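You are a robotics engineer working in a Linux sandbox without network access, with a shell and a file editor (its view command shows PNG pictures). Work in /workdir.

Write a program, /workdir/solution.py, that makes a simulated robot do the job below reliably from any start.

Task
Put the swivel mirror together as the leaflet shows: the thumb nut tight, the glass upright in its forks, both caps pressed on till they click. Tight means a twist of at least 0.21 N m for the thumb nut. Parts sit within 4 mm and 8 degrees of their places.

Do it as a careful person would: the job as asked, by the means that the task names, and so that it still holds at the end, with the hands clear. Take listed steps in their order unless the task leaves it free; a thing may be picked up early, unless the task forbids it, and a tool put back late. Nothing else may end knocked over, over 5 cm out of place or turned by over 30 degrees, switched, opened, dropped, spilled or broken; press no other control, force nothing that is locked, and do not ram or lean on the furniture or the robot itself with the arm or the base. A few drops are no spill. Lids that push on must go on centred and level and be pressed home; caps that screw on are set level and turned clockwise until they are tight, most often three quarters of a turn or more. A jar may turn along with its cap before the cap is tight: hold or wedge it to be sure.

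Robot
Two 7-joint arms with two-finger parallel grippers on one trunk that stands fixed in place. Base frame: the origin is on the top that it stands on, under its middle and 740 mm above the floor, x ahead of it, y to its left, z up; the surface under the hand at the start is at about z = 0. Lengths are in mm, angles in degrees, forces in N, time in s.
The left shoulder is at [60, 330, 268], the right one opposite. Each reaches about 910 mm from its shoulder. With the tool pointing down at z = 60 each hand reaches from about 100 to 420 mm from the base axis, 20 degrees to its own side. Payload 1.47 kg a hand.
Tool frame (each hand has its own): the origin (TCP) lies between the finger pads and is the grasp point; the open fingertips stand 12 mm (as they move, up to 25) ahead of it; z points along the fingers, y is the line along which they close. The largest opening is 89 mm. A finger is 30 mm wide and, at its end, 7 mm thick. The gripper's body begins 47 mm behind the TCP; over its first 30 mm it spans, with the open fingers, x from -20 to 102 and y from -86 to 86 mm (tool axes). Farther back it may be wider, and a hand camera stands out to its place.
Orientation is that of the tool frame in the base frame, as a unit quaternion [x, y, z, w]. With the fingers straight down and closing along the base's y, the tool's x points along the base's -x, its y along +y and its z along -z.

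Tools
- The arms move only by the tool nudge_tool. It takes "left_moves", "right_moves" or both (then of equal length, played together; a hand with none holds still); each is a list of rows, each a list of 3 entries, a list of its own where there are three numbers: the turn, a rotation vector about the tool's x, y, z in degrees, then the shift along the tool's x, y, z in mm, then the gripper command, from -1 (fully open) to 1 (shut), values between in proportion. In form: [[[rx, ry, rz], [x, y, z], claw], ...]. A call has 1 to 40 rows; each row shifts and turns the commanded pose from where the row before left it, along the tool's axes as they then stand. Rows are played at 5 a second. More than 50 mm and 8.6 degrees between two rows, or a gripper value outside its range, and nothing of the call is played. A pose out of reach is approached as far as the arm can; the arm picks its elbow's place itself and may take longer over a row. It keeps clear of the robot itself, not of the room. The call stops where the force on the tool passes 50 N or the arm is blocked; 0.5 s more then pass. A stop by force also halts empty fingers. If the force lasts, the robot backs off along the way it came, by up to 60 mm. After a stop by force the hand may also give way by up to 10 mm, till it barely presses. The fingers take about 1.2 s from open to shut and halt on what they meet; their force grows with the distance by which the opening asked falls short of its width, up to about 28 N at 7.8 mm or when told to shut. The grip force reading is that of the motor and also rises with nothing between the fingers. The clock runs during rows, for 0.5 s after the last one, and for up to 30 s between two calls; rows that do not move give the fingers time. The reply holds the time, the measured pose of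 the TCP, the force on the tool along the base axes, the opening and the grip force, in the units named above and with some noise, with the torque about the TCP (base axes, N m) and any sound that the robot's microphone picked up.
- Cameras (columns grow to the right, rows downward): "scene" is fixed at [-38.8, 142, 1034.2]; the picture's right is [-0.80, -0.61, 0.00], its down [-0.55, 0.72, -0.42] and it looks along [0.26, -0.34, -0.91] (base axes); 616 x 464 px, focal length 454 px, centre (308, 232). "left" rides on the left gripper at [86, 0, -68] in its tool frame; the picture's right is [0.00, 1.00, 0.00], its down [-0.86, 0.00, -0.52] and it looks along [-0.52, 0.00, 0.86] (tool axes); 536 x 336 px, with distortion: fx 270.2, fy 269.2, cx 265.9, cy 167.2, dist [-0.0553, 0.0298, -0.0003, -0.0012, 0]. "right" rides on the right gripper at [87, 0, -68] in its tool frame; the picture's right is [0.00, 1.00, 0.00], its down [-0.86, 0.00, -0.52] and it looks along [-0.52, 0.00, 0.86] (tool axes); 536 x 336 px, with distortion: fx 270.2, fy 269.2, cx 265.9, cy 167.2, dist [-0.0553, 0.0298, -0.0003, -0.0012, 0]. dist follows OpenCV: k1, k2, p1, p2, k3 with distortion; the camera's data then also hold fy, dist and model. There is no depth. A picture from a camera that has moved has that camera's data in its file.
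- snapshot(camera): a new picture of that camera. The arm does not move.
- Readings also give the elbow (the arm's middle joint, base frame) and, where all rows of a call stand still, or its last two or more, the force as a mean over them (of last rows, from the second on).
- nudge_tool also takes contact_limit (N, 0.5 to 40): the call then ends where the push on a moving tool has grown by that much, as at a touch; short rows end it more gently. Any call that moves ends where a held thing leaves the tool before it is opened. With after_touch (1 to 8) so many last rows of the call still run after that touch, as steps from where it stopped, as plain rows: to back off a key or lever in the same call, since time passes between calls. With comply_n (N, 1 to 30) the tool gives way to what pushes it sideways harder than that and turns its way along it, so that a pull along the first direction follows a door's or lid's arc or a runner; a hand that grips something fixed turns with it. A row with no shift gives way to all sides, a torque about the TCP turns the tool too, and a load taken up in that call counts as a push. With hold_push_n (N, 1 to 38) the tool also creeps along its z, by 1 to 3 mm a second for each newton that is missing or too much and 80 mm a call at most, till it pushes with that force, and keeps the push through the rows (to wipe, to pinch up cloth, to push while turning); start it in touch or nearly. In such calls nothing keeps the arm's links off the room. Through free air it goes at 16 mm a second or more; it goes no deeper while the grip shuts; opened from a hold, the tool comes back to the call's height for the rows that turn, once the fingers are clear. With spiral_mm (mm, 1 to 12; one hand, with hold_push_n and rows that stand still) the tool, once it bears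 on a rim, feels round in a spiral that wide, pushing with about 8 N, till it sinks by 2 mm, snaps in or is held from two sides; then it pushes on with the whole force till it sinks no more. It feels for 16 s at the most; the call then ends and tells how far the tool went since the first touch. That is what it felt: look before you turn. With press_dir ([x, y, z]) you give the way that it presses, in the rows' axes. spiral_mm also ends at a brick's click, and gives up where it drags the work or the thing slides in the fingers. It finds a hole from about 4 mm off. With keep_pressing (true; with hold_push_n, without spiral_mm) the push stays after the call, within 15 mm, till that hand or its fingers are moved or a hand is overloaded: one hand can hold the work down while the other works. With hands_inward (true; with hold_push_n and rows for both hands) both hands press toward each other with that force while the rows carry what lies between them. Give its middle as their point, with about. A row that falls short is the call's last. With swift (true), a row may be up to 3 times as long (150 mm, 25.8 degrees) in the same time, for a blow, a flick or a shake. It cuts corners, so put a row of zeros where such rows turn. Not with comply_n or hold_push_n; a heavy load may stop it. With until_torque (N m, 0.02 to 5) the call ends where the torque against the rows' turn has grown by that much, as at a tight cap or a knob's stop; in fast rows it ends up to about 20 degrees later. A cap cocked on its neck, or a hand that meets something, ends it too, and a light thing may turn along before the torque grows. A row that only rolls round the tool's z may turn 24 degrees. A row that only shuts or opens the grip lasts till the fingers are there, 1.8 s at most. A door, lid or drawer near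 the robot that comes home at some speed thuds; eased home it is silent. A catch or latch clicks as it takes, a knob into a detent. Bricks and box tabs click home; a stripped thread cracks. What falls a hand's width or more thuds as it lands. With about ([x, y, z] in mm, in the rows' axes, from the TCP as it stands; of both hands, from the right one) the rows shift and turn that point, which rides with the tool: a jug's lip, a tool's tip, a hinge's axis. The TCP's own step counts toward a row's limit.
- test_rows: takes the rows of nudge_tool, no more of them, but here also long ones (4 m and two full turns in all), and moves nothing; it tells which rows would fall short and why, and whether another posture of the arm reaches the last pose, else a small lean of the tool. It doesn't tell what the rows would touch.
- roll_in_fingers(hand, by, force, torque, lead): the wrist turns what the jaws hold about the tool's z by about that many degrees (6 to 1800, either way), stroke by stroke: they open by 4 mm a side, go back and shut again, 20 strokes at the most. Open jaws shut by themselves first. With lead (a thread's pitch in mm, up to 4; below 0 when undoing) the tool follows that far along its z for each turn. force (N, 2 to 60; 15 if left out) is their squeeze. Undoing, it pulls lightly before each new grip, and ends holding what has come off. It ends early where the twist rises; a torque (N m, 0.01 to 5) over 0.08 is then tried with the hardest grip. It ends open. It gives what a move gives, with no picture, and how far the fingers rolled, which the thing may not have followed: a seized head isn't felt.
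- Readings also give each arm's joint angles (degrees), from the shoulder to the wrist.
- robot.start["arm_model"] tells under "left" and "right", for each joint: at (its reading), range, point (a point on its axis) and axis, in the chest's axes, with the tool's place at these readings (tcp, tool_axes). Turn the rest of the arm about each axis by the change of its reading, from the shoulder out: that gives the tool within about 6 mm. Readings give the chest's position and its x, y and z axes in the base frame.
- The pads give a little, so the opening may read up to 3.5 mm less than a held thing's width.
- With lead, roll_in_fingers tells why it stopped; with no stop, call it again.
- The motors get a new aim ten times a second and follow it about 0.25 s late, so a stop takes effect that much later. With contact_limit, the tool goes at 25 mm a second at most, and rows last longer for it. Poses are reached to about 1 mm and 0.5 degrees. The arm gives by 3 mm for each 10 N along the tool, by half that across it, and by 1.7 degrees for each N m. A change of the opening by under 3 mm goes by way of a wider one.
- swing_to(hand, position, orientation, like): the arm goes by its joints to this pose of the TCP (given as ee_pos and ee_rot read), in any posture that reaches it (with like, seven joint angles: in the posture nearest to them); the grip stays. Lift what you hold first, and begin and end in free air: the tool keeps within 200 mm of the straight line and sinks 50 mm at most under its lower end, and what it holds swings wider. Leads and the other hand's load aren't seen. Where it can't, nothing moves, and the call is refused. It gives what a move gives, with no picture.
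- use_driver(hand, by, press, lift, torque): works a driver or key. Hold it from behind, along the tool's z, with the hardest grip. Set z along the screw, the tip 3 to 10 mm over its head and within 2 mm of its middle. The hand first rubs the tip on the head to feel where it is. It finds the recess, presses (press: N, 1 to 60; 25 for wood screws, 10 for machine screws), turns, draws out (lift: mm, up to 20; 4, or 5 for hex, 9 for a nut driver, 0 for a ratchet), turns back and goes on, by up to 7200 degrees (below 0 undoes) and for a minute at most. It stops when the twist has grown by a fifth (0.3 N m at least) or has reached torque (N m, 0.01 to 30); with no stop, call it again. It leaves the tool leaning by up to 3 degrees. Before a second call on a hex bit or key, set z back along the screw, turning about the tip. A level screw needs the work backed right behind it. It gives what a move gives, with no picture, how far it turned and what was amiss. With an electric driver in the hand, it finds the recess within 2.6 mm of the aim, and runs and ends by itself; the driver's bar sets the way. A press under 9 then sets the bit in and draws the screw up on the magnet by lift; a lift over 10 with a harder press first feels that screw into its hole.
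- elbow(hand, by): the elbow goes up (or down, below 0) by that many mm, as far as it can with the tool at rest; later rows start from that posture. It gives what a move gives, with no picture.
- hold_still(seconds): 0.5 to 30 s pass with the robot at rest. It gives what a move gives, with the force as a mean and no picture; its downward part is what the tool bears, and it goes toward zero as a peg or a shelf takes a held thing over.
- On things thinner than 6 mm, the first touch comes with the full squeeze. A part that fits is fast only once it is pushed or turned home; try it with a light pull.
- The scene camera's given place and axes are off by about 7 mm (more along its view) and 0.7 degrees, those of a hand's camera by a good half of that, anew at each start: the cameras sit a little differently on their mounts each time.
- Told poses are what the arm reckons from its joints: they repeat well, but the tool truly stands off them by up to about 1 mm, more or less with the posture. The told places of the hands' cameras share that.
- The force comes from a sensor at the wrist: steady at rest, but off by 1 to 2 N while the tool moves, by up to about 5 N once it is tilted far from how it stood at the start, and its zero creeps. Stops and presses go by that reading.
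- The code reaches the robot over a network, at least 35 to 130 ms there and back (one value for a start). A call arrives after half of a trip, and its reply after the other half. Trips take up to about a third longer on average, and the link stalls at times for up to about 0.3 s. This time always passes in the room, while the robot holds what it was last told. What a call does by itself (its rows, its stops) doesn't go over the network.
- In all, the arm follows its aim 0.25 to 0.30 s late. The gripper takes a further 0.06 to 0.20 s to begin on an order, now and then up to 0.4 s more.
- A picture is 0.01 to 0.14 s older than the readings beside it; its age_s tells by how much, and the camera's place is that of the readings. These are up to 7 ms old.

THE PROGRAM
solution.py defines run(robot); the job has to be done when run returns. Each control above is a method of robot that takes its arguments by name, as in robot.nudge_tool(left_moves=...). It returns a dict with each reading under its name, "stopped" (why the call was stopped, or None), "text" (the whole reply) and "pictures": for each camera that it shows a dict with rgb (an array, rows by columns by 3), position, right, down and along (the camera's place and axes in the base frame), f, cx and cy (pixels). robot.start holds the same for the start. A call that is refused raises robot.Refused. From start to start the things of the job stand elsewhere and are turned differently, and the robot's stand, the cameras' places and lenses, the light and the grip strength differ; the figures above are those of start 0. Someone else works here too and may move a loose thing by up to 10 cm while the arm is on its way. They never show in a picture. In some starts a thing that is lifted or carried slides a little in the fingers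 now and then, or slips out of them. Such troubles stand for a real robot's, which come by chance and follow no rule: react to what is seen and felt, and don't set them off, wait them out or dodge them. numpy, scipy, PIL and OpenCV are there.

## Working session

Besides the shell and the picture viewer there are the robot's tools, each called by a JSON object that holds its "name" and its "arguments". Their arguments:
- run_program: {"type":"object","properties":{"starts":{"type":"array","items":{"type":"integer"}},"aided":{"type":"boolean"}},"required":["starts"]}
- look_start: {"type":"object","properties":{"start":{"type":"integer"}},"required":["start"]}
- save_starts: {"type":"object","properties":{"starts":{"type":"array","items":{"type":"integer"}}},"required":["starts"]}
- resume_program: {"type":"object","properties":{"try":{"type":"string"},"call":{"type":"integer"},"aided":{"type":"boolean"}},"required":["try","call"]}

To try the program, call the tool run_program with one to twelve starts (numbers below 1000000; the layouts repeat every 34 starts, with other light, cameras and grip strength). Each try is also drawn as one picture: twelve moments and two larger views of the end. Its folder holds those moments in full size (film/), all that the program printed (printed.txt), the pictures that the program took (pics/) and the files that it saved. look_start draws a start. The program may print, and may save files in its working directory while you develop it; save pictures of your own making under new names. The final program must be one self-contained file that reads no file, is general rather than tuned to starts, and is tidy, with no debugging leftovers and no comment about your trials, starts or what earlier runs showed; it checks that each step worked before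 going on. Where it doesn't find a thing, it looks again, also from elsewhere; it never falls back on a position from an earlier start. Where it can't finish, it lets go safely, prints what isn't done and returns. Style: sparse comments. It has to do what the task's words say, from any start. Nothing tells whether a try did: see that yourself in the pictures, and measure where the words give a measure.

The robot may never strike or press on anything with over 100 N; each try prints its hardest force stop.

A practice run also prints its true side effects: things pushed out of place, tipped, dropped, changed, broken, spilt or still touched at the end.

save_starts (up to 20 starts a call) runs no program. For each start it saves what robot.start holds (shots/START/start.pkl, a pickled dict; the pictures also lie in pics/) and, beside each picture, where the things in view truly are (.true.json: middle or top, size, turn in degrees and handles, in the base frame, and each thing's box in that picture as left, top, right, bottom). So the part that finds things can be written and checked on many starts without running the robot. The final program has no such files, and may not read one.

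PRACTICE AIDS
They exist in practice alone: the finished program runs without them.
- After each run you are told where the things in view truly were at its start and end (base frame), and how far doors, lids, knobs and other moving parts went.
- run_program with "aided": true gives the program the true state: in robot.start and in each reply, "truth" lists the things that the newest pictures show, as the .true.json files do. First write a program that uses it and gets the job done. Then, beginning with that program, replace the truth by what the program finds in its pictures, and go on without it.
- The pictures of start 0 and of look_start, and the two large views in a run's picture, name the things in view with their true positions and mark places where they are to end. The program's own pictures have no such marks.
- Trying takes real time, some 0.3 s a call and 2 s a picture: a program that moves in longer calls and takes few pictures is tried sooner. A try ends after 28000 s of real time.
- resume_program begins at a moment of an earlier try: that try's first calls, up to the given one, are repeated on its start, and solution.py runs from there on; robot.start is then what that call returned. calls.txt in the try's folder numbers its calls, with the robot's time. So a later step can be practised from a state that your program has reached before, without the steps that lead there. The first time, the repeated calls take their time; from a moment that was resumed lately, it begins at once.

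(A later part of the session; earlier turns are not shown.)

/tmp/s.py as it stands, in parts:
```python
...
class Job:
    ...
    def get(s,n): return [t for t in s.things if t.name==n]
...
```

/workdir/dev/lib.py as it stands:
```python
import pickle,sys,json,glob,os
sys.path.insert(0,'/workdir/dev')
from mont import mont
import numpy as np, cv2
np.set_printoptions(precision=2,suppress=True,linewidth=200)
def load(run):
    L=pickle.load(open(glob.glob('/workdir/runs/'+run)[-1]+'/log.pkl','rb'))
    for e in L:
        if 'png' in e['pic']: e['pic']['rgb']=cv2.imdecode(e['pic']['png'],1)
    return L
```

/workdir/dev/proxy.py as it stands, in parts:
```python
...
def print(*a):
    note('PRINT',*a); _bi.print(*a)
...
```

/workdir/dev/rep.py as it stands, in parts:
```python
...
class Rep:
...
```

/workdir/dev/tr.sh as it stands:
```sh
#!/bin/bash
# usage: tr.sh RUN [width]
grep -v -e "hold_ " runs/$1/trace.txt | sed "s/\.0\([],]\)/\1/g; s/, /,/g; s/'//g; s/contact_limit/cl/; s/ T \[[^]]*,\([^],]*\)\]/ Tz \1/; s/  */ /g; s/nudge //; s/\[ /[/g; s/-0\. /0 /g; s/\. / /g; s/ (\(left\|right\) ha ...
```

View /workdir/view/m.png

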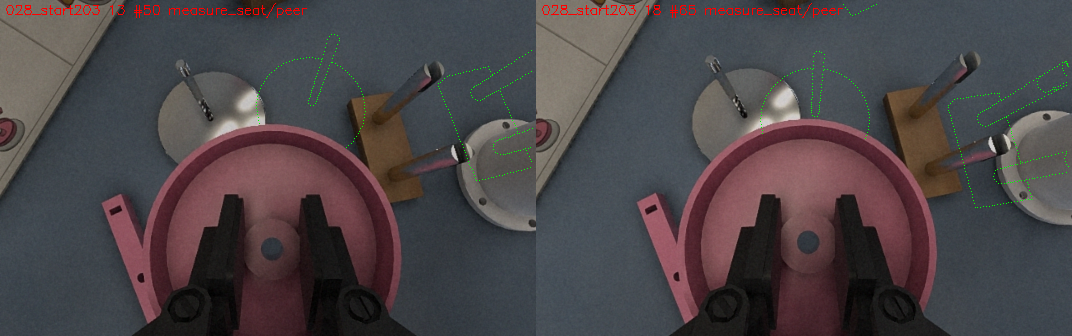

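```bash
cd /workdir && dev/tr.sh 028_start203 220 | sed -n 55,110p; cat src/c_move.py
```

```text
#44 71/94 swing l travel/follow/swing dq 2 q [58,15,1,116,-1,7,1] [390.3,-236.5,238.4] F [-0.1,-0.1,-0.3] Tz 0.01 op 23.20 
#45 72/96 swing l travel/follow/swing dq 2 q [59,20,1,118,-2,0,1] [390.3,-236.2,187.9] F [-0.1,-0.3,-0.3] Tz 0.03 op 23.20 
#47 SNAP 12 left fit/deliver/measure_seat/look
 slide dish q 1.07 1.07 [0.01 0 0 ] -0.00
 seat seen 0.00
#48 76/101 swing l travel/follow/swing dq 6 q [58,-2,3,146,2,-6,-1] [324,-129.4,197.9] F [-2.6,-1.9,-0.3] Tz 0.18 op 23.20 
#50 SNAP 13 left deliver/measure_seat/peer/look
 track foot 0.10 0.08 0.10 at [393.08 -240.75 0.05] -0.00 moved [0.04 0.5 0.05] -0.00 bare 0.97
PRINT the foot is not where it was
#51 80/108 swing r travel/follow/swing dq 0 q [12,-12,0,107,0,84,12] [469.3,-244.4,362.3] F [0.3,-1,0.3] Tz -0.02 op 88.80 
#53 SNAP 14 right locate/seek/peer/look
found foot 0.72 next 0 [398 -238 0.] -0.00
#54 83/115 swing r travel/follow/swing dq 0 q [12,-11,0,109,0,82,12] [471.6,-241.4,345.7] F [0,-0.3,-0.5] Tz 0 op 88.80 
#56 SNAP 15 right seek/inspect/peer/look
found foot 0.64 next 0 [394 -242 0.] -0.00
#57 86/122 swing r travel/follow/swing dq 6 q [-12,-2,-3,105,13,90,43] [473.3,-385,308.9] F [-0.3,0.5,-0.1] Tz 0 op 88.80 
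#59 SNAP 16 right seek/inspect/peer/look
found foot 0.66 next 0 [394 -242 0.] -0.00
#60 90/131 swing l travel/follow/swing dq 1 q [60,20,0,118,1,0,-1] [390.8,-237.1,187.8] F [0.2,0.6,-0.4] Tz -0.04 op 22.50 
#62 SNAP 17 left fit/deliver/measure_seat/look
 slide dish q 0.52 0.87 [-2.9 0.01 5.57] 0.64
 seat seen 0.00
#63 93/136 swing l travel/follow/swing dq 4 q [61,-1,-1,145,-2,-6,2] [324.9,-130.7,197.9] F [-0.8,-0.4,-0.4] Tz 0.03 op 22.50 
#65 SNAP 18 left deliver/measure_seat/peer/look
 track foot 0.11 0.19 0.19 at [386.39 -227.82 -0.22] -0.00 moved [-7.61 14.18 -0.22] -0.00 bare 0.28
PRINT the foot is not where it was
#66 97/144 swing r travel/follow/swing dq 0 q [12,-11,0,107,0,84,12] [469.8,-243.3,362] F [1,-0.1,-0.2] Tz -0.01 op 88.80 
#68 SNAP 19 right locate/seek/peer/look
found foot 0.73 next 0 [398 -238 0.] -0.00
#69 99/150 swing r travel/follow/swing dq 0 q [12,-11,0,109,0,82,12] [471.8,-241.7,345.8] F [0.6,-0.2,-0.6] Tz -0.01 op 88.80 stops so far: 1
#71 SNAP 20 right seek/inspect/peer/look
found foot 0.68 next 0 [398 -238 0.] -0.00
 make way left 44 [-15 -34 0 107 0 107 -0.] 412.39 True 494.41
#72 104/158 swing l follow/swing/swing dq 0 q [21,-19,8,126,-7,51,5] [477.3,119,335.9] F [0.1,-0.4,-0.3] Tz 0.01 op 22.50 stops so far: 1
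#73 105/161 swing l follow/swing/swing dq 1 q [-14,-34,-1,107,0,107,0] [311.3,397.9,469.6] F [0.1,0.4,-0.6] Tz -0.01 op 22.50 stops so far: 1
#74 107/163 swing r travel/follow/swing dq 6 q [-12,-2,-3,105,13,90,44] [476.6,-382.3,310.2] F [-0.3,-0.3,0.4] Tz -0.01 op 88.80 stops so far: 1
#76 SNAP 21 right seek/inspect/peer/look
found foot 0.69 next 0 [394 -242 0.] -0.00
#77 110/169 swing l follow/swing/swing dq 2 q [20,-7,2,112,1,55,-1] [543.8,128.3,347.9] F [0,0.2,0.2] Tz -0.02 op 22.00 stops so far: 1
#78 112/172 swing l follow/swing/swing dq 1 q [59,19,0,118,0,2,0] [391,-236,194.1] F [0.5,0.3,0.2] Tz -0.06 op 22.00 stops so far: 1
#80 SNAP 22 left fit/deliver/measure_seat/look
 slide dish q 0.94 0.95 [0.69 -0.01 0.81] 0.42
 seat seen 0.00
#81 115/179 swing l travel/follow/swing dq 2 q [59,-2,1,145,2,-4,-2] [329,-127.7,203.8] F [0.5,0.4,-0.3] Tz -0.05 op 22.00 stops so far: 1
#83 SNAP 23 left deliver/measure_seat/peer/look
 track foot 0.82 0.83 0.83 at [392.65 -241.2 -0.5 ] -0.00 moved [-1.35 0.8 -0.5 ] -0.00 bare 0.00
#84 118/185 swing l travel/follow/swing dq 0 q [59,19,1,118,-1,2,0] [392,-236.1,193.6] F [0.3,0.1,-0.1] Tz -0.03 op 22.00 stops so far: 1
 goal [392.65 -241.2 17.5 ]
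#85 119/186 l slide_in/ease/line {cl: 6} [388.2,-234.8,185.5] F [-0.1,-0.3,-0.2] Tz 0.03 op 22.00 stops so far: 1
#86 120/188 l slide_in/ease/line {cl: 6} [389.5,-234.1,180.4] F [0.2,0.5,-0.1] Tz -0.04 op 22.00 stops so far: 1
#87 121/189 l slide_in/ease/line {cl: 6} [388.6,-234.9,176.7] F [0.1,0.3,0] Tz -0.02 op 22.00 stops so far: 1
#88 122/190 l slide_in/ease/line {cl: 6} [389.1,-233.9,171.6] F [0.5,0.3,0] Tz -0.06 op 22.00 stops so far: 1
#89 126/193 l lower/rise/line {cl: 4.0} [388.8,-234.4,155.7] F [0,0.2,-0.1] Tz -0.03 op 22.00 STOP row 16: touch stops so far: 1
 lowered [-0.13 0.25 97.58]
#90 138/224 l slide_in/push/stay {hold_push_n: 4,press_dir: ..,spiral_mm: 2.5} [388.6,-234.3,96.2] F [-2,3,1.2] Tz -0.06 op 22.00 stops so far: 1
#91 140/227 l lower/rise/line {cl: 4.0} [388.6,-233.9,67.9] F [0,0.4,-0.3] Tz -0.03 op 22.00 stops so far: 1
# ---------------------------------------------------------------- moving

CRUISE = 135.0      # long moves pass over all loose parts, wherever they stand


def aim(yaw, tilt=0.0):
    """Tool axes with the camera on the side of yaw and the fingers tipped that way by tilt."""
    return turn(Z * yaw) @ turn(Y * -tilt) @ np.diag([1.0, -1.0, -1.0])


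def sweep(stops, step):
    """Postures along the straight ways between the stops."""
    return np.vstack([np.linspace(a, b, int(np.abs(b - a).max() / step) + 2) for a, b in zip(stops, stops[1:])])


class Arm:
    def __init__(self, rig, name):
        start = rig.robot.start
        self.rig, self.name = rig, name
        self.chain = Chain(start["arm_model"][name], frame(start["chest position"], np.array(start["chest axes"]).T))
        self.side = np.sign(self.chain.shoulder[1])
        self.claw = -1.0
        self.load = None
        self.load_pose = None
        self.first_seen = None      # the load's pose as the camera saw it before the lift
        self.load_bias = None       # how the camera misjudges that pose
        self.aimed = self.pose
        self.way_out = None         # height and opening that free the hand from its work
        self.shunned = []           # postures that gave trouble

    def read(self, what):
        return np.array(self.rig.state[f"{self.name}_{what}"], float)

    @property
    def pose(self):
        return frame(self.read("ee_pos"), Rotation.from_quat(self.read("ee_rot")).as_matrix())

    @property
    def posture(self):
        return self.read("joint angles")

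    @property
    def opening(self):
        return float(self.read("opening"))

    @property
    def roll(self):
        """The last joint's angle, growing with turns about the tool's z."""
        return self.chain.sense * self.posture[6]

    @property
    def other(self):
        return next(arm for arm in self.rig.arms if arm is not self)

    def tool_balls(self, opening=None, part=None, part_pose=None):
        if opening is None:
            opening, part, part_pose = self.opening, self.load, self.load_pose
        balls = hand_balls(opening)
        if part is None:
            return balls
        held = np.array(part.kind.balls, float)
        return np.vstack([balls, np.c_[carry(part_pose, held[:, :3]), held[:, 3]]])

    def balls(self, postures, tool_balls):
        tools, centres, radii = self.chain.link_balls(postures)
        ends = tool_balls[:, :3] @ tools[:, :3, :3].transpose(0, 2, 1) + tools[:, None, :3, 3]
        return np.concatenate([centres, ends], 1), np.r_[radii, tool_balls[:, 3]]

    def room(self, postures, tool_balls, solids, mind_other=False):
        """Least gap to the table, the solids and the robot itself, for each posture."""
        centres, radii = self.balls(postures, tool_balls)
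        gaps = [(centres[..., 2] - radii).min(1) * 4 + 4,
                clearance(centres[:, 5:], radii[5:], solids),
                clearance(centres[:, 5:], radii[5:], MAST + self.other.chain.column()) - 6,
                clearance(centres[:, 10:], radii[10:], self.chain.column()) - 18,
                ball_gap(centres[:, 13:], radii[13:], centres[:, :6], radii[:6])]
        if mind_other:
            others, other_radii = self.other.balls(self.other.posture, self.other.tool_balls())
            gaps.append(ball_gap(centres, radii, others[:, 1:], other_radii[1:]) - 12)
        return np.minimum.reduce(gaps)

    def strain(self, postures):
        """A cost for postures near a limit, stretched or with the elbow swung out."""
        spare = np.minimum(postures - self.chain.low, self.chain.high - postures)
        return ((np.maximum(0, 1 - spare / [25, 20, 20, 10, 20, 20, 30]) ** 2).sum(1) * 4
                + np.maximum(0, 1 - (postures[:, 3] - 23) / 35) ** 2 * 6
                + (np.abs(postures[:, 2]) + np.abs(postures[:, 4])) / 150 + np.abs(postures[:, 6]) / 600)

    def crowding(self, postures, tool_balls):
        """A cost for postures that hem the other arm in, or so near a column that the robot may balk."""
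        centres, radii = self.balls(postures, tool_balls)
        columns = [solid for arm in self.rig.arms for solid in arm.chain.column()[1:3]]
        return (10 * (clearance(centres, radii, [self.other.chain.shoulder_sweep()]) < 5)
                + np.clip(40 - clearance(centres[:, 10:], radii[10:], columns), 0, 14))

    def rate(self, goals, lift, tool_balls, solids):
        """For each goal: the cost of working at it and up to lift above it, and the posture up there."""
        goals = np.array(goals)
        costs, tops = np.full(len(goals), np.inf), np.zeros((len(goals), 7))
        ends = tool_balls[:, :3] @ goals[:, :3, :3].transpose(0, 2, 1) + goals[:, None, :3, 3]
        open_goals = ((clearance(ends, tool_balls[:, 3], solids + MAST) > 1)
                      & (norm(goals[:, :3, 3] - 247 * goals[:, :3, 2] - self.chain.shoulder) < 730))
        for swivel in (0, 40, -40, 85, -85):
            which = np.flatnonzero(open_goals & (costs > 3))
            if not len(which):
                break
            q = self.chain.elbow_up(goals[which]) + swivel * np.array([-0.8, 0, 1, 0, 0, 0, 0])
            cost = np.zeros(len(which))
            for height in np.linspace(0, lift, 3):
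                new, reached = self.chain.solve(raised(goals[which], height), q)
                reached &= (np.abs(new - q).max(1) < 50) | (height == 0)
                which, q, cost = which[reached], new[reached], cost[reached]
                if not len(which):
                    break
                gap = self.room(q, tool_balls, solids)
                effort = self.strain(q) + self.crowding(q, tool_balls) + 30 / np.clip(gap, 1, 30)
                cost = np.maximum(cost, np.where(gap > 1, effort, np.inf))
            else:
                for posture in self.shunned:
                    apart = np.abs(raised(goals[which], lift) - self.chain.forward(posture)[0]) / (0.4, 0.4, 0.4, 80)
                    cost += 3 * (np.abs(q - posture)[:, :4].max(1) < 25) + 4 * (apart.max((1, 2)) < 1)
                better = cost < costs[which]
                costs[which[better]], tops[which[better]] = cost[better], q[better]
        return costs, tops

    def roll_range(self, solids):
        """How far the open hand can roll either way from here."""
        ends = []
        for end in (-165, 165):
            rolls = np.linspace(self.roll, end, 60)
            postures = np.c_[np.tile(self.posture[:6], (60, 1)), self.chain.sense * rolls]
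            room = self.room(postures, hand_balls(45), solids, True)
            ends.append(rolls[np.cumprod(room >= min(10, room[0])).sum() - 1])
        return ends

    def play(self, rows, **options):
        moves = [[[float(a) for a in spin_by], [float(a) for a in shift], self.claw] for spin_by, shift in rows]
        reply = self.rig.call("nudge_tool", **{f"{self.name}_moves": moves}, **options)
        for spin_by, shift in rows:
            self.aimed = self.aimed @ frame(shift, turn(spin_by))
        gave_way = reply["stopped"] or options.keys() & {"hold_push_n", "comply_n"}
        if gave_way or norm((self.aimed - self.pose)[:3, 3]) > 4:
            self.aimed = self.pose
        return reply

    def line(self, goal, step=25.0, **options):
        """Moves the tool straight to the goal, step mm to a row."""
        pose = self.aimed
        twist, way = turn_of(pose[:3, :3].T @ goal[:3, :3]), goal[:3, 3] - pose[:3, 3]
        count = int(np.clip(math.ceil(max(norm(way) / step, norm(twist) / 7)), 1, 40))
        rows = [(twist / count, way / count @ pose[:3, :3] @ turn(twist * i / count)) for i in range(count)]
        return self.play(rows, **options)

    def trace(self, poses):
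        """Takes the tool through closely spaced poses."""
        rows, pose = [], self.aimed
        for count, goal in enumerate(poses, 1):
            step = inv(pose) @ goal
            if norm(step[:3, 3]) > 22 or norm(turn_of(step[:3, :3])) > 6 or count == len(poses):
                rows.append((turn_of(step[:3, :3]), step[:3, 3]))
                pose = goal
        for first in range(0, len(rows), 40):
            reply = self.play(rows[first:first + 40])
            if reply["stopped"]:
                break
        return reply

    def rise(self, by, step=25.0, **options):
        return self.line(raised(self.aimed, by), step, **options)

    def above(self, place):
        """How far the load is above the place."""
        return (self.pose @ self.load_pose - place)[2, 3]

    def ease(self, place, heights=(14, 8, 4, 0)):
        """Brings the load to the place in stages, making up for what the joints fall short; False at a touch."""
        offset = np.zeros(3)
        for height in heights:
            stage = raised(place, height)
            if self.line(frame(offset) @ stage @ inv(self.load_pose), 8, contact_limit=6)["stopped"]:
                return False
            offset += (stage - self.pose @ self.load_pose)[:3, 3]
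        return True

    def push(self, force, rows, **options):
        self.stay(rows, hold_push_n=force, press_dir=(-self.pose[2, :3]).tolist(), **options)

    def resists(self, way):
        """Whether what the hand holds stays put under a light pull that way."""
        start = self.pose
        held = bool(self.line(frame(way * 5) @ self.aimed, 0.6, contact_limit=3)["stopped"])
        self.line(start, 2)
        return held

    def stay(self, rows=1, **options):
        return self.play([(np.zeros(3), np.zeros(3))] * rows, **options)

    def open_to(self, opening):
        self.claw = float(np.clip(1 - 2 * opening / FULL_OPENING, -1, 1))
        return self.stay()

    def back_out(self):
        """Goes straight up from the work; an empty hand lets go first."""
        if self.way_out:
            height, opening = self.way_out
            if self.load is None:
                self.open_to(opening)
            self.rise(max(height - self.pose[2, 3], 1), 10)
            self.way_out = None

    @cached_property
    def stations(self):
        """Easy postures all round the shoulder, with the tool pointing down."""
        goals = np.array([frame(self.chain.shoulder * (1, 1, 0) + turn(Z * way) @ (out, 0, height), aim(way))
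                          for way in self.chain.sense * np.arange(-120, 76, 15)
                          for out in (260, 350, 450) for height in (240, 350, 470)])
        postures, reached = self.chain.solve(goals, self.chain.elbow_up(goals))
        return postures[reached]

    def route(self, goal, solids, mind_other=True):
        """Postures from the present one to the goal, with clear ways between them; None if there are none."""
        ends, tool_balls = np.array([self.posture, goal]), self.tool_balls()
        tools = self.chain.forward(ends)[0]
        end_room = self.room(ends, tool_balls, solids, mind_other)
        if end_room[1] < 0:
            return None

        def lowest(poses):
            return (poses[:, 2, :3] @ tool_balls[:, :3].T - tool_balls[:, 3]).min(1) + poses[:, 2, 3]

        def clear(postures):
            poses = self.chain.forward(postures)[0]
            away = poses[:, None, :3, 3] - tools[:, :3, 3]
            floor = np.minimum(CRUISE, (lowest(tools) - 40 + norm(away[..., :2])).min(1))
            wanted = np.minimum(18, (np.minimum(end_room - 1, end_room * 0.7) + norm(away) * 0.07).min(1))
            return (lowest(poses) > floor) & (self.room(postures, tool_balls, solids, mind_other) > wanted)

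        lifted = np.array([raised(tool, by) for by in (50, 100, 160, 250) for tool in tools])
        lifts, reached = self.chain.solve(lifted, np.tile(ends, (4, 1)))
        stops = np.vstack([lifts[reached], self.stations + np.eye(7)[6] * ends[:, 6].mean()])
        stops = np.vstack([ends, stops[clear(stops)]])
        lengths = 12 + norm((stops[:, None] - stops) * (1, 1, 0.8, 0.8, 0.4, 0.4, 0.1))
        if self.load:
            lengths += 0.3 * np.maximum(lowest(self.chain.forward(stops)[0]) - CRUISE - 40, 0)
        checked = set()
        for _ in range(600):
            before = dijkstra(lengths, indices=0, return_predecessors=True)[1]
            path = [1]
            while path[0] > 0:
                path.insert(0, before[path[0]])
            if path[0] < 0:
                return None
            for a, b in zip(path, path[1:]):
                if (a, b) not in checked and not clear(sweep(stops[[a, b]], 1.5)).all():
                    lengths[a, b] = lengths[b, a] = np.inf
                    # Ways like the blocked one are likely blocked too.
                    lengths[a] += norm(stops - stops[b]) < 40
                    lengths[:, b] += norm(stops - stops[a]) < 40
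                    break
                checked.add((a, b))
            else:
                return stops[path]
        return None

    def swing(self, goal):
        """Goes straight in the joints, in pieces that bulge little from a straight line."""
        start = self.posture
        if np.abs(goal - start).max() < 0.3:
            return
        first, middle, last = self.chain.forward(np.linspace(start, goal, 3))[0]
        bulge = middle[:3, 3] - (first[:3, 3] + last[:3, 3]) / 2
        if norm(bulge) > 90 or bulge[2] < -25:
            self.swing((start + goal) / 2)
            self.swing(goal)
            return
        try:
            reply = self.rig.call("swing_to", hand=self.name, position=last[:3, 3].tolist(), like=goal.tolist(),
                                  orientation=Rotation.from_matrix(last[:3, :3]).as_quat().tolist())
        except NoWay:
            reply = self.trace(self.chain.forward(sweep([start, goal], 0.4))[0])
        self.aimed = last
        if reply["stopped"] or norm(self.pose[:3, 3] - last[:3, 3]) > 12:
            self.aimed = self.pose
            raise Trouble(f"the {self.name} arm was held up on its way: {reply['stopped']}")

    def make_way(self, route, solids):
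        """Moves aside if the other arm needs the room for its route."""
        centres, radii = self.other.balls(sweep(route, 6), self.other.tool_balls())
        rests = self.stations[self.chain.forward(self.stations)[0][:, 2, 3] > 300]
        rests = np.vstack([self.posture, rests[self.room(rests, self.tool_balls(), solids) > 15]])
        own, own_radii = self.balls(rests, self.tool_balls())
        gaps = np.min([ball_gap(own[:, 1:], own_radii[1:], at, radii) for at in centres], 0)
        merits = (np.minimum(gaps, 50) * 3 + np.minimum(gaps, 110) + 30 * (np.arange(len(rests)) == 0)
                  - np.abs(rests - self.posture)[:, :4].max(1) / 5 - np.abs(rests[:, 0] + 15) / 4)
        for index in np.argsort(-merits)[:5]:
            aside = self.route(rests[index], solids) if index else []
            note('  make way', self.name, index, rests[index].round(), gaps[index], aside is not None, gaps.max()) if index or gaps[0] < 50 else 0  #D
            if aside is not None:
                self.follow(aside)
                return

    def follow(self, route):
        for posture in route[1:]:
            self.swing(posture)
            if norm(np.subtract(*self.chain.link_balls([self.posture, posture])[1])).max() > 120:
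                raise NoWay(f"the {self.name} arm took another posture")

    def claim_route(self, goal, onward, solids):
        routes = (self.route(goal, solids + more, False) for more in ([self.other.chain.shoulder_sweep()], []))
        route = next((route for route in routes if route is not None), goal)
        self.other.make_way(np.vstack([route, onward]), solids)
        return self.route(goal, solids)

    def travel(self, goal, solids, sink=0.0):
        """Goes to the posture, with room to sink that far from it."""
        below = self.chain.solve(raised(self.chain.forward(goal)[0], -sink), goal)[0]
        self.shunned.append(goal)
        route = self.claim_route(goal, below, solids)
        if route is None:
            # The arms may be in each other's way.
            self.make_way(self.other.stations[np.abs(self.other.stations[:, 0] - 30) < 5], solids)
            route = self.claim_route(goal, below, solids)
        if route is None:
            raise NoWay(f"the {self.name} arm has no clear way")
        self.follow(route)
        self.shunned.pop()


class Rig:
    """The robot's controls, with the newest readings."""

    def __init__(self, robot):
        self.robot, self.state = robot, robot.start
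        self.arms = [Arm(self, name) for name in HANDS]
        self.clicks = 0

    def call(self, control, **arguments):
        try:
            self.state = getattr(self.robot, control)(**arguments)
        except self.robot.Refused as refusal:
            raise NoWay(f"{control} was refused: {refusal}") from None
        self.clicks += bool(re.search(r"heard:.*(snap|click)", self.state["text"]))
        for arm in self.arms:
            part = arm.load
            if part is not None and arm.opening < min(part.kind.width, part.kind.height) * 0.6:
                arm.load, arm.way_out = None, arm.way_out or (arm.pose[2, 3], part.kind.width)
                part.lose(arm.pose[:3, 3])
                raise Trouble(f"the {part.name} slipped out of the {arm.name} hand")
        return self.state

    def settle(self, seconds=0.5):
        return self.call("hold_still", seconds=seconds)

    @property
    def body(self):
        return MAST + [solid for arm in self.arms for solid in arm.chain.column()]
```

```bash
cd /workdir && cat dev/proxy.py dev/rep.py dev/show.py; ls; ls tries 2>/dev/null | tail -3
```

```text
# ---- development logging
import pickle as _pk, time as _tm, traceback as _tb, builtins as _bi, sys as _sys
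_LOG=[]; _OUT=open('trace.txt','w'); _T0=_tm.time()
def note(*a):
    _OUT.write(' '.join(np.array2string(x,precision=2,suppress_small=True,max_line_width=200) if isinstance(x,np.ndarray) else f'{x:.2f}' if isinstance(x,float) else str(x) for x in a)+'\n'); _OUT.flush()
def print(*a):
    note('PRINT',*a); _bi.print(*a)
class _Proxy:
    def __init__(s,r): s._r=r; s.start=r.start; s.Refused=r.Refused; s._n=0; s._last=r.start; s._h='left'
    def __getattr__(s,name):
        def f(**kw):
            s._n+=1
            st=[x.name for x in _tb.extract_stack() if x.name not in('f','call','play','run','<module>','settle','main') and x.name[0]!='_'][-4:]
            try: o=getattr(s._r,name)(**kw)
            except s._r.Refused as e:
                note(f'#{s._n}',name,'REFUSED',e,kw if name=='swing_to' else ''); raise
            if name=='snapshot':
                c=kw['camera']; p=dict(o['pictures'][c]); p['png']=cv2.imencode('.png',p.pop('rgb'))[1]
                _LOG.append(dict(tag=f'#{s._n} '+'/'.join(st[-3:-1]),cam=c,pic=p,read={k:v for k,v in s._last.items() if k not in('pictures','text','truth')},truth=o.get('truth')))
                note(f'#{s._n}','SNAP',len(_LOG),c,'/'.join(st))
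            elif name=='test_rows': note(f'#{s._n}','test',o['text'])
            else:
                s._last=o; h=s._h=kw.get('hand') or ('left' if 'left_moves' in kw else 'right' if 'right_moves' in kw else s._h)
                ex=[l for l in o['text'].split('\n') if not l.startswith(('left_','right_','chest','time')) and 'joints allow' not in l]
                op={k:v for k,v in kw.items() if k not in('hand','left_moves','right_moves','position','orientation','like','seconds')}
                if name=='swing_to': op='dq %.0f q %s'%(np.abs(np.array(kw['like'])-o[h+'_joint angles']).max(),np.round(o[h+'_joint angles']).astype(int).tolist())
                elif 'press_dir' in op: op['press_dir']='..'
                if 'about' in op: op['about']='..'
                note(f'#{s._n}','%.0f/%.0f'%(o['time'],_tm.time()-_T0),name[:5],h[0],'/'.join(st[-3:]),op or '',o[h+'_ee_pos'],'F',o[h+'_force'],'T',o[h+'_wrist_torque'],'op',o[h+'_opening'],o[h+'_finger_force'],('STOP '+o['stopped'].replace('stopped in ','').replace('the force on the tool changed by as much as was asked','touch').split('; the commanded')[0]) if o['stopped'] else '',*[l for l in ex if not o['stopped'] or o['stopped'] not in l])
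            return o
        return f
_run=run
def run(robot):
    try: _run(_Proxy(robot))
    except Exception: note(_tb.format_exc()); _bi.print('CRASH',_tb.format_exc()[-600:])
    finally:
        _pk.dump(_LOG,open('log.pkl','wb')); _pk.dump(dict(robot.start),open('start.pkl','wb')); note('real',_tm.time()-_T0); _OUT.close()
def keep(eyes,arm,axes):
    tb=eyes.table; c=eyes.cameras[arm]
    _LOG[-1]['st']=dict(tool=frame(arm.pose[:3,3],axes),mount=c.mount,told=c.told,tcol=c.table,load=arm.load and tb.things.index(arm.load),load_pose=arm.load_pose,things=[(t.on and tb.things.index(t.on),t.local,t.lost) for t in tb.things])
# offline replay helpers
from lib import *
import time
QUIET=[False]
def note(*a):
    if not QUIET[0]: print(*[f'{x:.2f}' if isinstance(x,float) else x for x in a])
def keep(*a): pass
exec(''.join(open(f).read() for f in sorted(glob.glob('/workdir/src/[a-i]_*.py'))))
NAMES={'mirror foot':'foot','trinket dish':'dish','stem sleeve':'sleeve','fork post':'post','round mirror':'glass','post cap':'cap','mirror holder':'glass holder'}
class R:
    class Refused(Exception): pass
class Rep:
    def __init__(s,run):
        s.L=[None]+load(run); r=R(); r.start=pickle.load(open(glob.glob('/workdir/runs/'+run)[-1]+'/start.pkl','rb')); s.j=Job(r); s.tb=s.j.table; s.rig=s.j.rig; s.eyes=s.j.eyes; s.arms={a.name:a for a in s.rig.arms}
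    def at(s,i,cal=True):
        """restore the state at snapshot i; returns its view"""
        e=s.L[i]; st=e['st']; s.rig.state=e['read']; a=s.arms[e['cam']]
        for t,(on,local,lost) in zip(s.tb.things,st['things']): t.on=None if on is None else s.tb.things[on]; t.local=local; t.lost=lost
        for x in s.rig.arms: x.load=None; x.aimed=x.pose
        if cal:
            for x in s.rig.arms:
                k=[f for f in s.L[1:i+1] if f['cam']==x.name][-1:]; k=[f for f in k if f['st']['tcol'] is not None and not np.allclose(f['st']['mount'],f['st']['told'])] or [f for f in s.L[9:] if f['cam']==x.name][:1]
                if k: c=s.eyes.cameras[x]; c.mount=k[0]['st']['mount']; c.table=k[0]['st']['tcol']
        return s.view(i)
    def view(s,i):
        e=s.L[i]; st=e['st']; a=s.arms[e['cam']]; old=s.rig.state; s.rig.state=e['read']
        a.load=None if st['load'] is None else s.tb.things[st['load']]; a.load_pose=st['load_pose']
        v=s.eyes.view(a,st['tool'],e['pic']['rgb']); v.e=e; v.arm=a; s.rig.state=old; return v
    def truth(s,i,name): return [t for t in s.L[i]['truth'] or [] if NAMES.get(t['name'],t['name'])==name]
def draw(v,things,solids=(),sc=2,crop=None):
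    im=cv2.resize(v.rgb[:,:,::-1],None,fx=sc,fy=sc,interpolation=cv2.INTER_CUBIC); P=[]
    so=list(solids)+[s for t in things for s in t.solids]
    for t in things:
        if t.pose is None: continue
        for sh in t.shapes:
            p,n=v.outline(sh,so)
            for u in v.project(p): cv2.circle(im,tuple(((u+.5)*sc-.5).round().astype(int)),1 if sc>2 else 0,(0,255,0),-1); P.append(u)
    if crop and P:
        c=((np.min(P,0)+np.max(P,0))/2*sc).astype(int); c=np.clip(c,crop//2,np.array(im.shape[1::-1])-crop//2); im=im[c[1]-crop//2:c[1]+crop//2,c[0]-crop//2:c[0]+crop//2]
    return im
def dm(c): d=inv(c.told)@c.mount; return np.r_[d[:3,3],turn_of(d[:3,:3])]
# show.py cols scale RUN:idx,idx ...  (model outlines as believed at the NEXT snapshot if idx<0)
from rep import *
QUIET[0]=True
ims=[]
for a in sys.argv[3:]:
    run,ix=a.split(':'); r=Rep('*'+run)
    for i in eval(ix+','):
        if i<0: i=-i; r.at(i+1); v=r.view(i)
        else: v=r.at(i)
        im=draw(v,[t for t in r.tb.things if t.pose is not None and t.kind is not LEAFLET],sc=float(sys.argv[2])); cv2.putText(im,f'{run} {i} '+v.e['tag'][-22:],(5,14),0,.45,(0,0,255),1); ims.append(im)
mont(ims,int(sys.argv[1]),'view/m.png')
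__pycache__
dev
pics
runs
shots
solution.py
src
start0
view
```

```bash
cd /workdir && grep -E '^#(4[4-9]|5[0-9]|6[0-9]|7[0-1]) ' runs/028_start203/trace.txt | cut -c1-330; cat runs/028_start203/printed.txt; cat > dev/t36.py <<'E'
from rep import *
r=Rep('*028_start203')
for i in range(12,24):
    e=r.L[i]; d=e['read']; p=e['pic']
    print(i,e['cam'],d['left_ee_pos'],d['left_ee_rot'],d['left_joint angles'],d['left_force'],np.round(p['position'],1),np.round(p['right'],3),p.get('age_s'))
E
cd /workdir && OMP_NUM_THREADS=1 python3 dev/t36.py; sed -n 44,72p runs/028_start203/calls.txt | cut -c1-250
```

```text
#44 71/94 swing l travel/follow/swing dq 2 q [58, 15, 1, 116, -1, 7, 1] [390.3, -236.5, 238.4] F [-0.1, -0.1, -0.3] T [0.02, 0.01, 0.01] op 23.20 28.30 
#45 72/96 swing l travel/follow/swing dq 2 q [59, 20, 1, 118, -2, 0, 1] [390.3, -236.2, 187.9] F [-0.1, -0.3, -0.3] T [0.04, 0.0, 0.03] op 23.20 27.70 
#46 74/97 hold_ l deliver/measure_seat/look  [390.2, -236.2, 188.2] F [0.2, -0.1, -0.1] T [0.03, 0.05, -0.01] op 23.20 27.80 
#47 SNAP 12 left fit/deliver/measure_seat/look
#48 76/101 swing l travel/follow/swing dq 6 q [58, -2, 3, 146, 2, -6, -1] [324.0, -129.4, 197.9] F [-2.6, -1.9, -0.3] T [0.16, -0.16, 0.18] op 23.20 27.70 
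#49 77/102 hold_ l measure_seat/peer/look  [380.6, -91.8, 197.4] F [29.3, 19.5, -1.2] T [-1.41, 1.98, -2.01] op 23.20 27.30 
#50 SNAP 13 left deliver/measure_seat/peer/look
#51 80/108 swing r travel/follow/swing dq 0 q [12, -12, 0, 107, 0, 84, 12] [469.3, -244.4, 362.3] F [0.3, -1.0, 0.3] T [0.15, 0.03, -0.02] op 88.80 0.10 
#52 81/111 hold_ r seek/peer/look  [469.2, -243.5, 361.4] F [0.3, -0.4, 0.4] T [0.06, 0.04, 0.0] op 88.80 0.10 
#53 SNAP 14 right locate/seek/peer/look
#54 83/115 swing r travel/follow/swing dq 0 q [12, -11, 0, 109, 0, 82, 12] [471.6, -241.4, 345.7] F [0.0, -0.3, -0.5] T [0.03, 0.02, 0.0] op 88.80 0.10 
#55 84/117 hold_ r inspect/peer/look  [471.2, -242.4, 347.9] F [0.0, -0.8, 0.8] T [0.1, 0.01, -0.02] op 88.80 0.10 
#56 SNAP 15 right seek/inspect/peer/look
#57 86/122 swing r travel/follow/swing dq 6 q [-12, -2, -3, 105, 13, 90, 43] [473.3, -385.0, 308.9] F [-0.3, 0.5, -0.1] T [-0.03, -0.03, 0.0] op 88.80 0.00 
#58 87/125 hold_ r inspect/peer/look  [472.6, -385.4, 310.0] F [-0.3, 0.5, -0.1] T [-0.03, -0.05, 0.0] op 88.80 0.10 
#59 SNAP 16 right seek/inspect/peer/look
#60 90/131 swing l travel/follow/swing dq 1 q [60, 20, 0, 118, 1, 0, -1] [390.8, -237.1, 187.8] F [0.2, 0.6, -0.4] T [-0.05, 0.03, -0.04] op 22.50 27.90 
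#61 91/133 hold_ l deliver/measure_seat/look  [389.8, -237.8, 187.9] F [0.1, 0.1, -0.2] T [0.01, 0.02, -0.02] op 22.50 27.50 
#62 SNAP 17 left fit/deliver/measure_seat/look
#63 93/136 swing l travel/follow/swing dq 4 q [61, -1, -1, 145, -2, -6, 2] [324.9, -130.7, 197.9] F [-0.8, -0.4, -0.4] T [0.02, -0.03, 0.03] op 22.50 27.50 
#64 94/138 hold_ l measure_seat/peer/look  [341.6, -121.4, 199.1] F [26.0, 11.5, 0.7] T [-0.72, 1.76, -1.54] op 22.50 28.00 
#65 SNAP 18 left deliver/measure_seat/peer/look
#66 97/144 swing r travel/follow/swing dq 0 q [12, -11, 0, 107, 0, 84, 12] [469.8, -243.3, 362.0] F [1.0, -0.1, -0.2] T [0.02, 0.09, -0.01] op 88.80 0.10 
#67 98/146 hold_ r seek/peer/look  [469.9, -243.3, 362.8] F [0.9, 0.3, -0.3] T [-0.01, 0.1, -0.01] op 88.80 0.00 STOP stopped (left hand): the arm was blocked stops so far: 1
#68 SNAP 19 right locate/seek/peer/look
#69 99/150 swing r travel/follow/swing dq 0 q [12, -11, 0, 109, 0, 82, 12] [471.8, -241.7, 345.8] F [0.6, -0.2, -0.6] T [0.04, 0.06, -0.01] op 88.80 0.00  stops so far: 1
#70 100/151 hold_ r inspect/peer/look  [471.3, -241.6, 348.1] F [-0.3, 0.0, 0.8] T [0.01, -0.05, 0.01] op 88.80 0.00  stops so far: 1
#71 SNAP 20 right seek/inspect/peer/look
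the foot is not where it was
the foot is not where it was
The mirror is put together.
12 left [390.2, -236.2, 188.2] [0.809, -0.467, 0.309, 0.178] [58.6, 19.8, 0.9, 118.5, -1.9, -0.1, 1.3] [0.2, -0.1, -0.1] [ 400.7 -253.4  296. ] [-0.87 -0.5  -0.  ] 0.021
13 left [380.6, -91.8, 197.4] [0.838, -0.413, 0.318, 0.161] [57.1, -1.6, -3.6, 145.5, 3.5, -5.7, -2.7] [29.3, 19.5, -1.2] [ 270.4 -180.1  307.7] [-0.93 -0.37 -0.02] 0.041
14 right [359.1, -109.9, 202.8] [0.822, -0.44, 0.317, 0.173] [66.1, -1.9, -8.0, 144.9, 12.3, -5.4, -11.1] [25.3, 15.8, 5.9] [ 555.4 -244.5  432.8] [-0. -1. -0.] 0.018
15 right [259.0, -163.5, 200.6] [0.766, -0.533, 0.301, 0.194] [55.8, -1.6, 11.8, 145.1, -2.0, -5.6, 0.3] [-29.4, -11.7, 2.7] [ 559.1 -241.7  416.7] [-0. -1. -0.] 0.039
16 right [280.8, -155.9, 204.6] [0.784, -0.506, 0.3, 0.197] [67.1, -1.8, 0.5, 144.3, 11.1, -4.6, -9.5] [-28.5, -22.4, -2.6] [ 523.8 -476.1  350.1] [-0.87 -0.5  -0.  ] 0.03
17 left [389.8, -237.8, 187.9] [0.809, -0.467, 0.309, 0.178] [60.4, 20.0, -0.4, 118.3, 1.3, -0.1, -1.2] [0.1, 0.1, -0.2] [ 400.3 -254.3  295.6] [-0.87 -0.5  -0.  ] 0.021
18 left [341.6, -121.4, 199.1] [0.821, -0.444, 0.311, 0.179] [63.1, -1.4, -4.5, 145.1, 3.1, -5.7, -1.4] [26.0, 11.5, 0.7] [ 312.6 -159.9  305.6] [-0.89 -0.45 -0.02] 0.041
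19 right [346.5, -124.6, 205.6] [0.82, -0.443, 0.316, 0.179] [62.7, -1.4, -5.4, 144.2, -2.5, -5.3, 3.1] [27.4, 11.3, 3.8] [ 556.  -243.8  432.4] [ 0. -1.  0.] 0.029
20 right [195.2, -181.4, 217.4] [0.73, -0.573, 0.305, 0.215] [57.4, -4.4, 15.4, 145.7, -13.5, -5.4, 11.0] [-24.5, -7.3, 6.2] [ 559.1 -240.6  415.5] [ 0.   -1.    0.01] 0.017
21 right [311.7, 397.1, 469.9] [0.992, 0.13, 0.001, -0.001] [-14.2, -33.8, -0.4, 106.5, -0.3, 107.3, 0.3] [0.2, 0.4, 0.0] [ 528.5 -471.2  349.6] [-0.87 -0.5   0.  ] 0.027
22 left [390.8, -236.1, 193.8] [0.811, -0.467, 0.305, 0.175] [59.3, 19.2, 0.3, 117.9, -0.4, 1.7, 0.1] [0.3, 0.3, -0.2] [ 402.2 -253.8  301.3] [-0.86 -0.5  -0.  ] 0.042
23 left [328.6, -128.2, 203.6] [0.811, -0.467, 0.305, 0.175] [58.8, -2.3, 1.1, 144.7, 1.7, -3.6, -1.6] [0.5, 0.4, -0.1] [ 339.5 -146.1  311.2] [-0.86 -0.5  -0.  ] 0.026
44 71.4 s swing_to
45 72.5 s swing_to
46 73.7 s hold_still
47 73.8 s snapshot
48 75.6 s swing_to
49 76.7 s hold_still
50 76.8 s snapshot
51 80.0 s swing_to
52 81.2 s hold_still
53 81.3 s snapshot
54 82.8 s swing_to
55 84.0 s hold_still
56 84.1 s snapshot
57 86.2 s swing_to
58 87.4 s hold_still
59 87.5 s snapshot
60 90.0 s swing_to
61 91.1 s hold_still
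62 91.3 s snapshot
63 93.1 s swing_to
64 94.3 s hold_still
65 94.4 s snapshot
66 96.7 s swing_to
67 97.5 s hold_still
68 97.6 s snapshot
69 99.0 s swing_to
70 100.1 s hold_still
71 100.2 s snapshot
72 103.5 s swing_to
```

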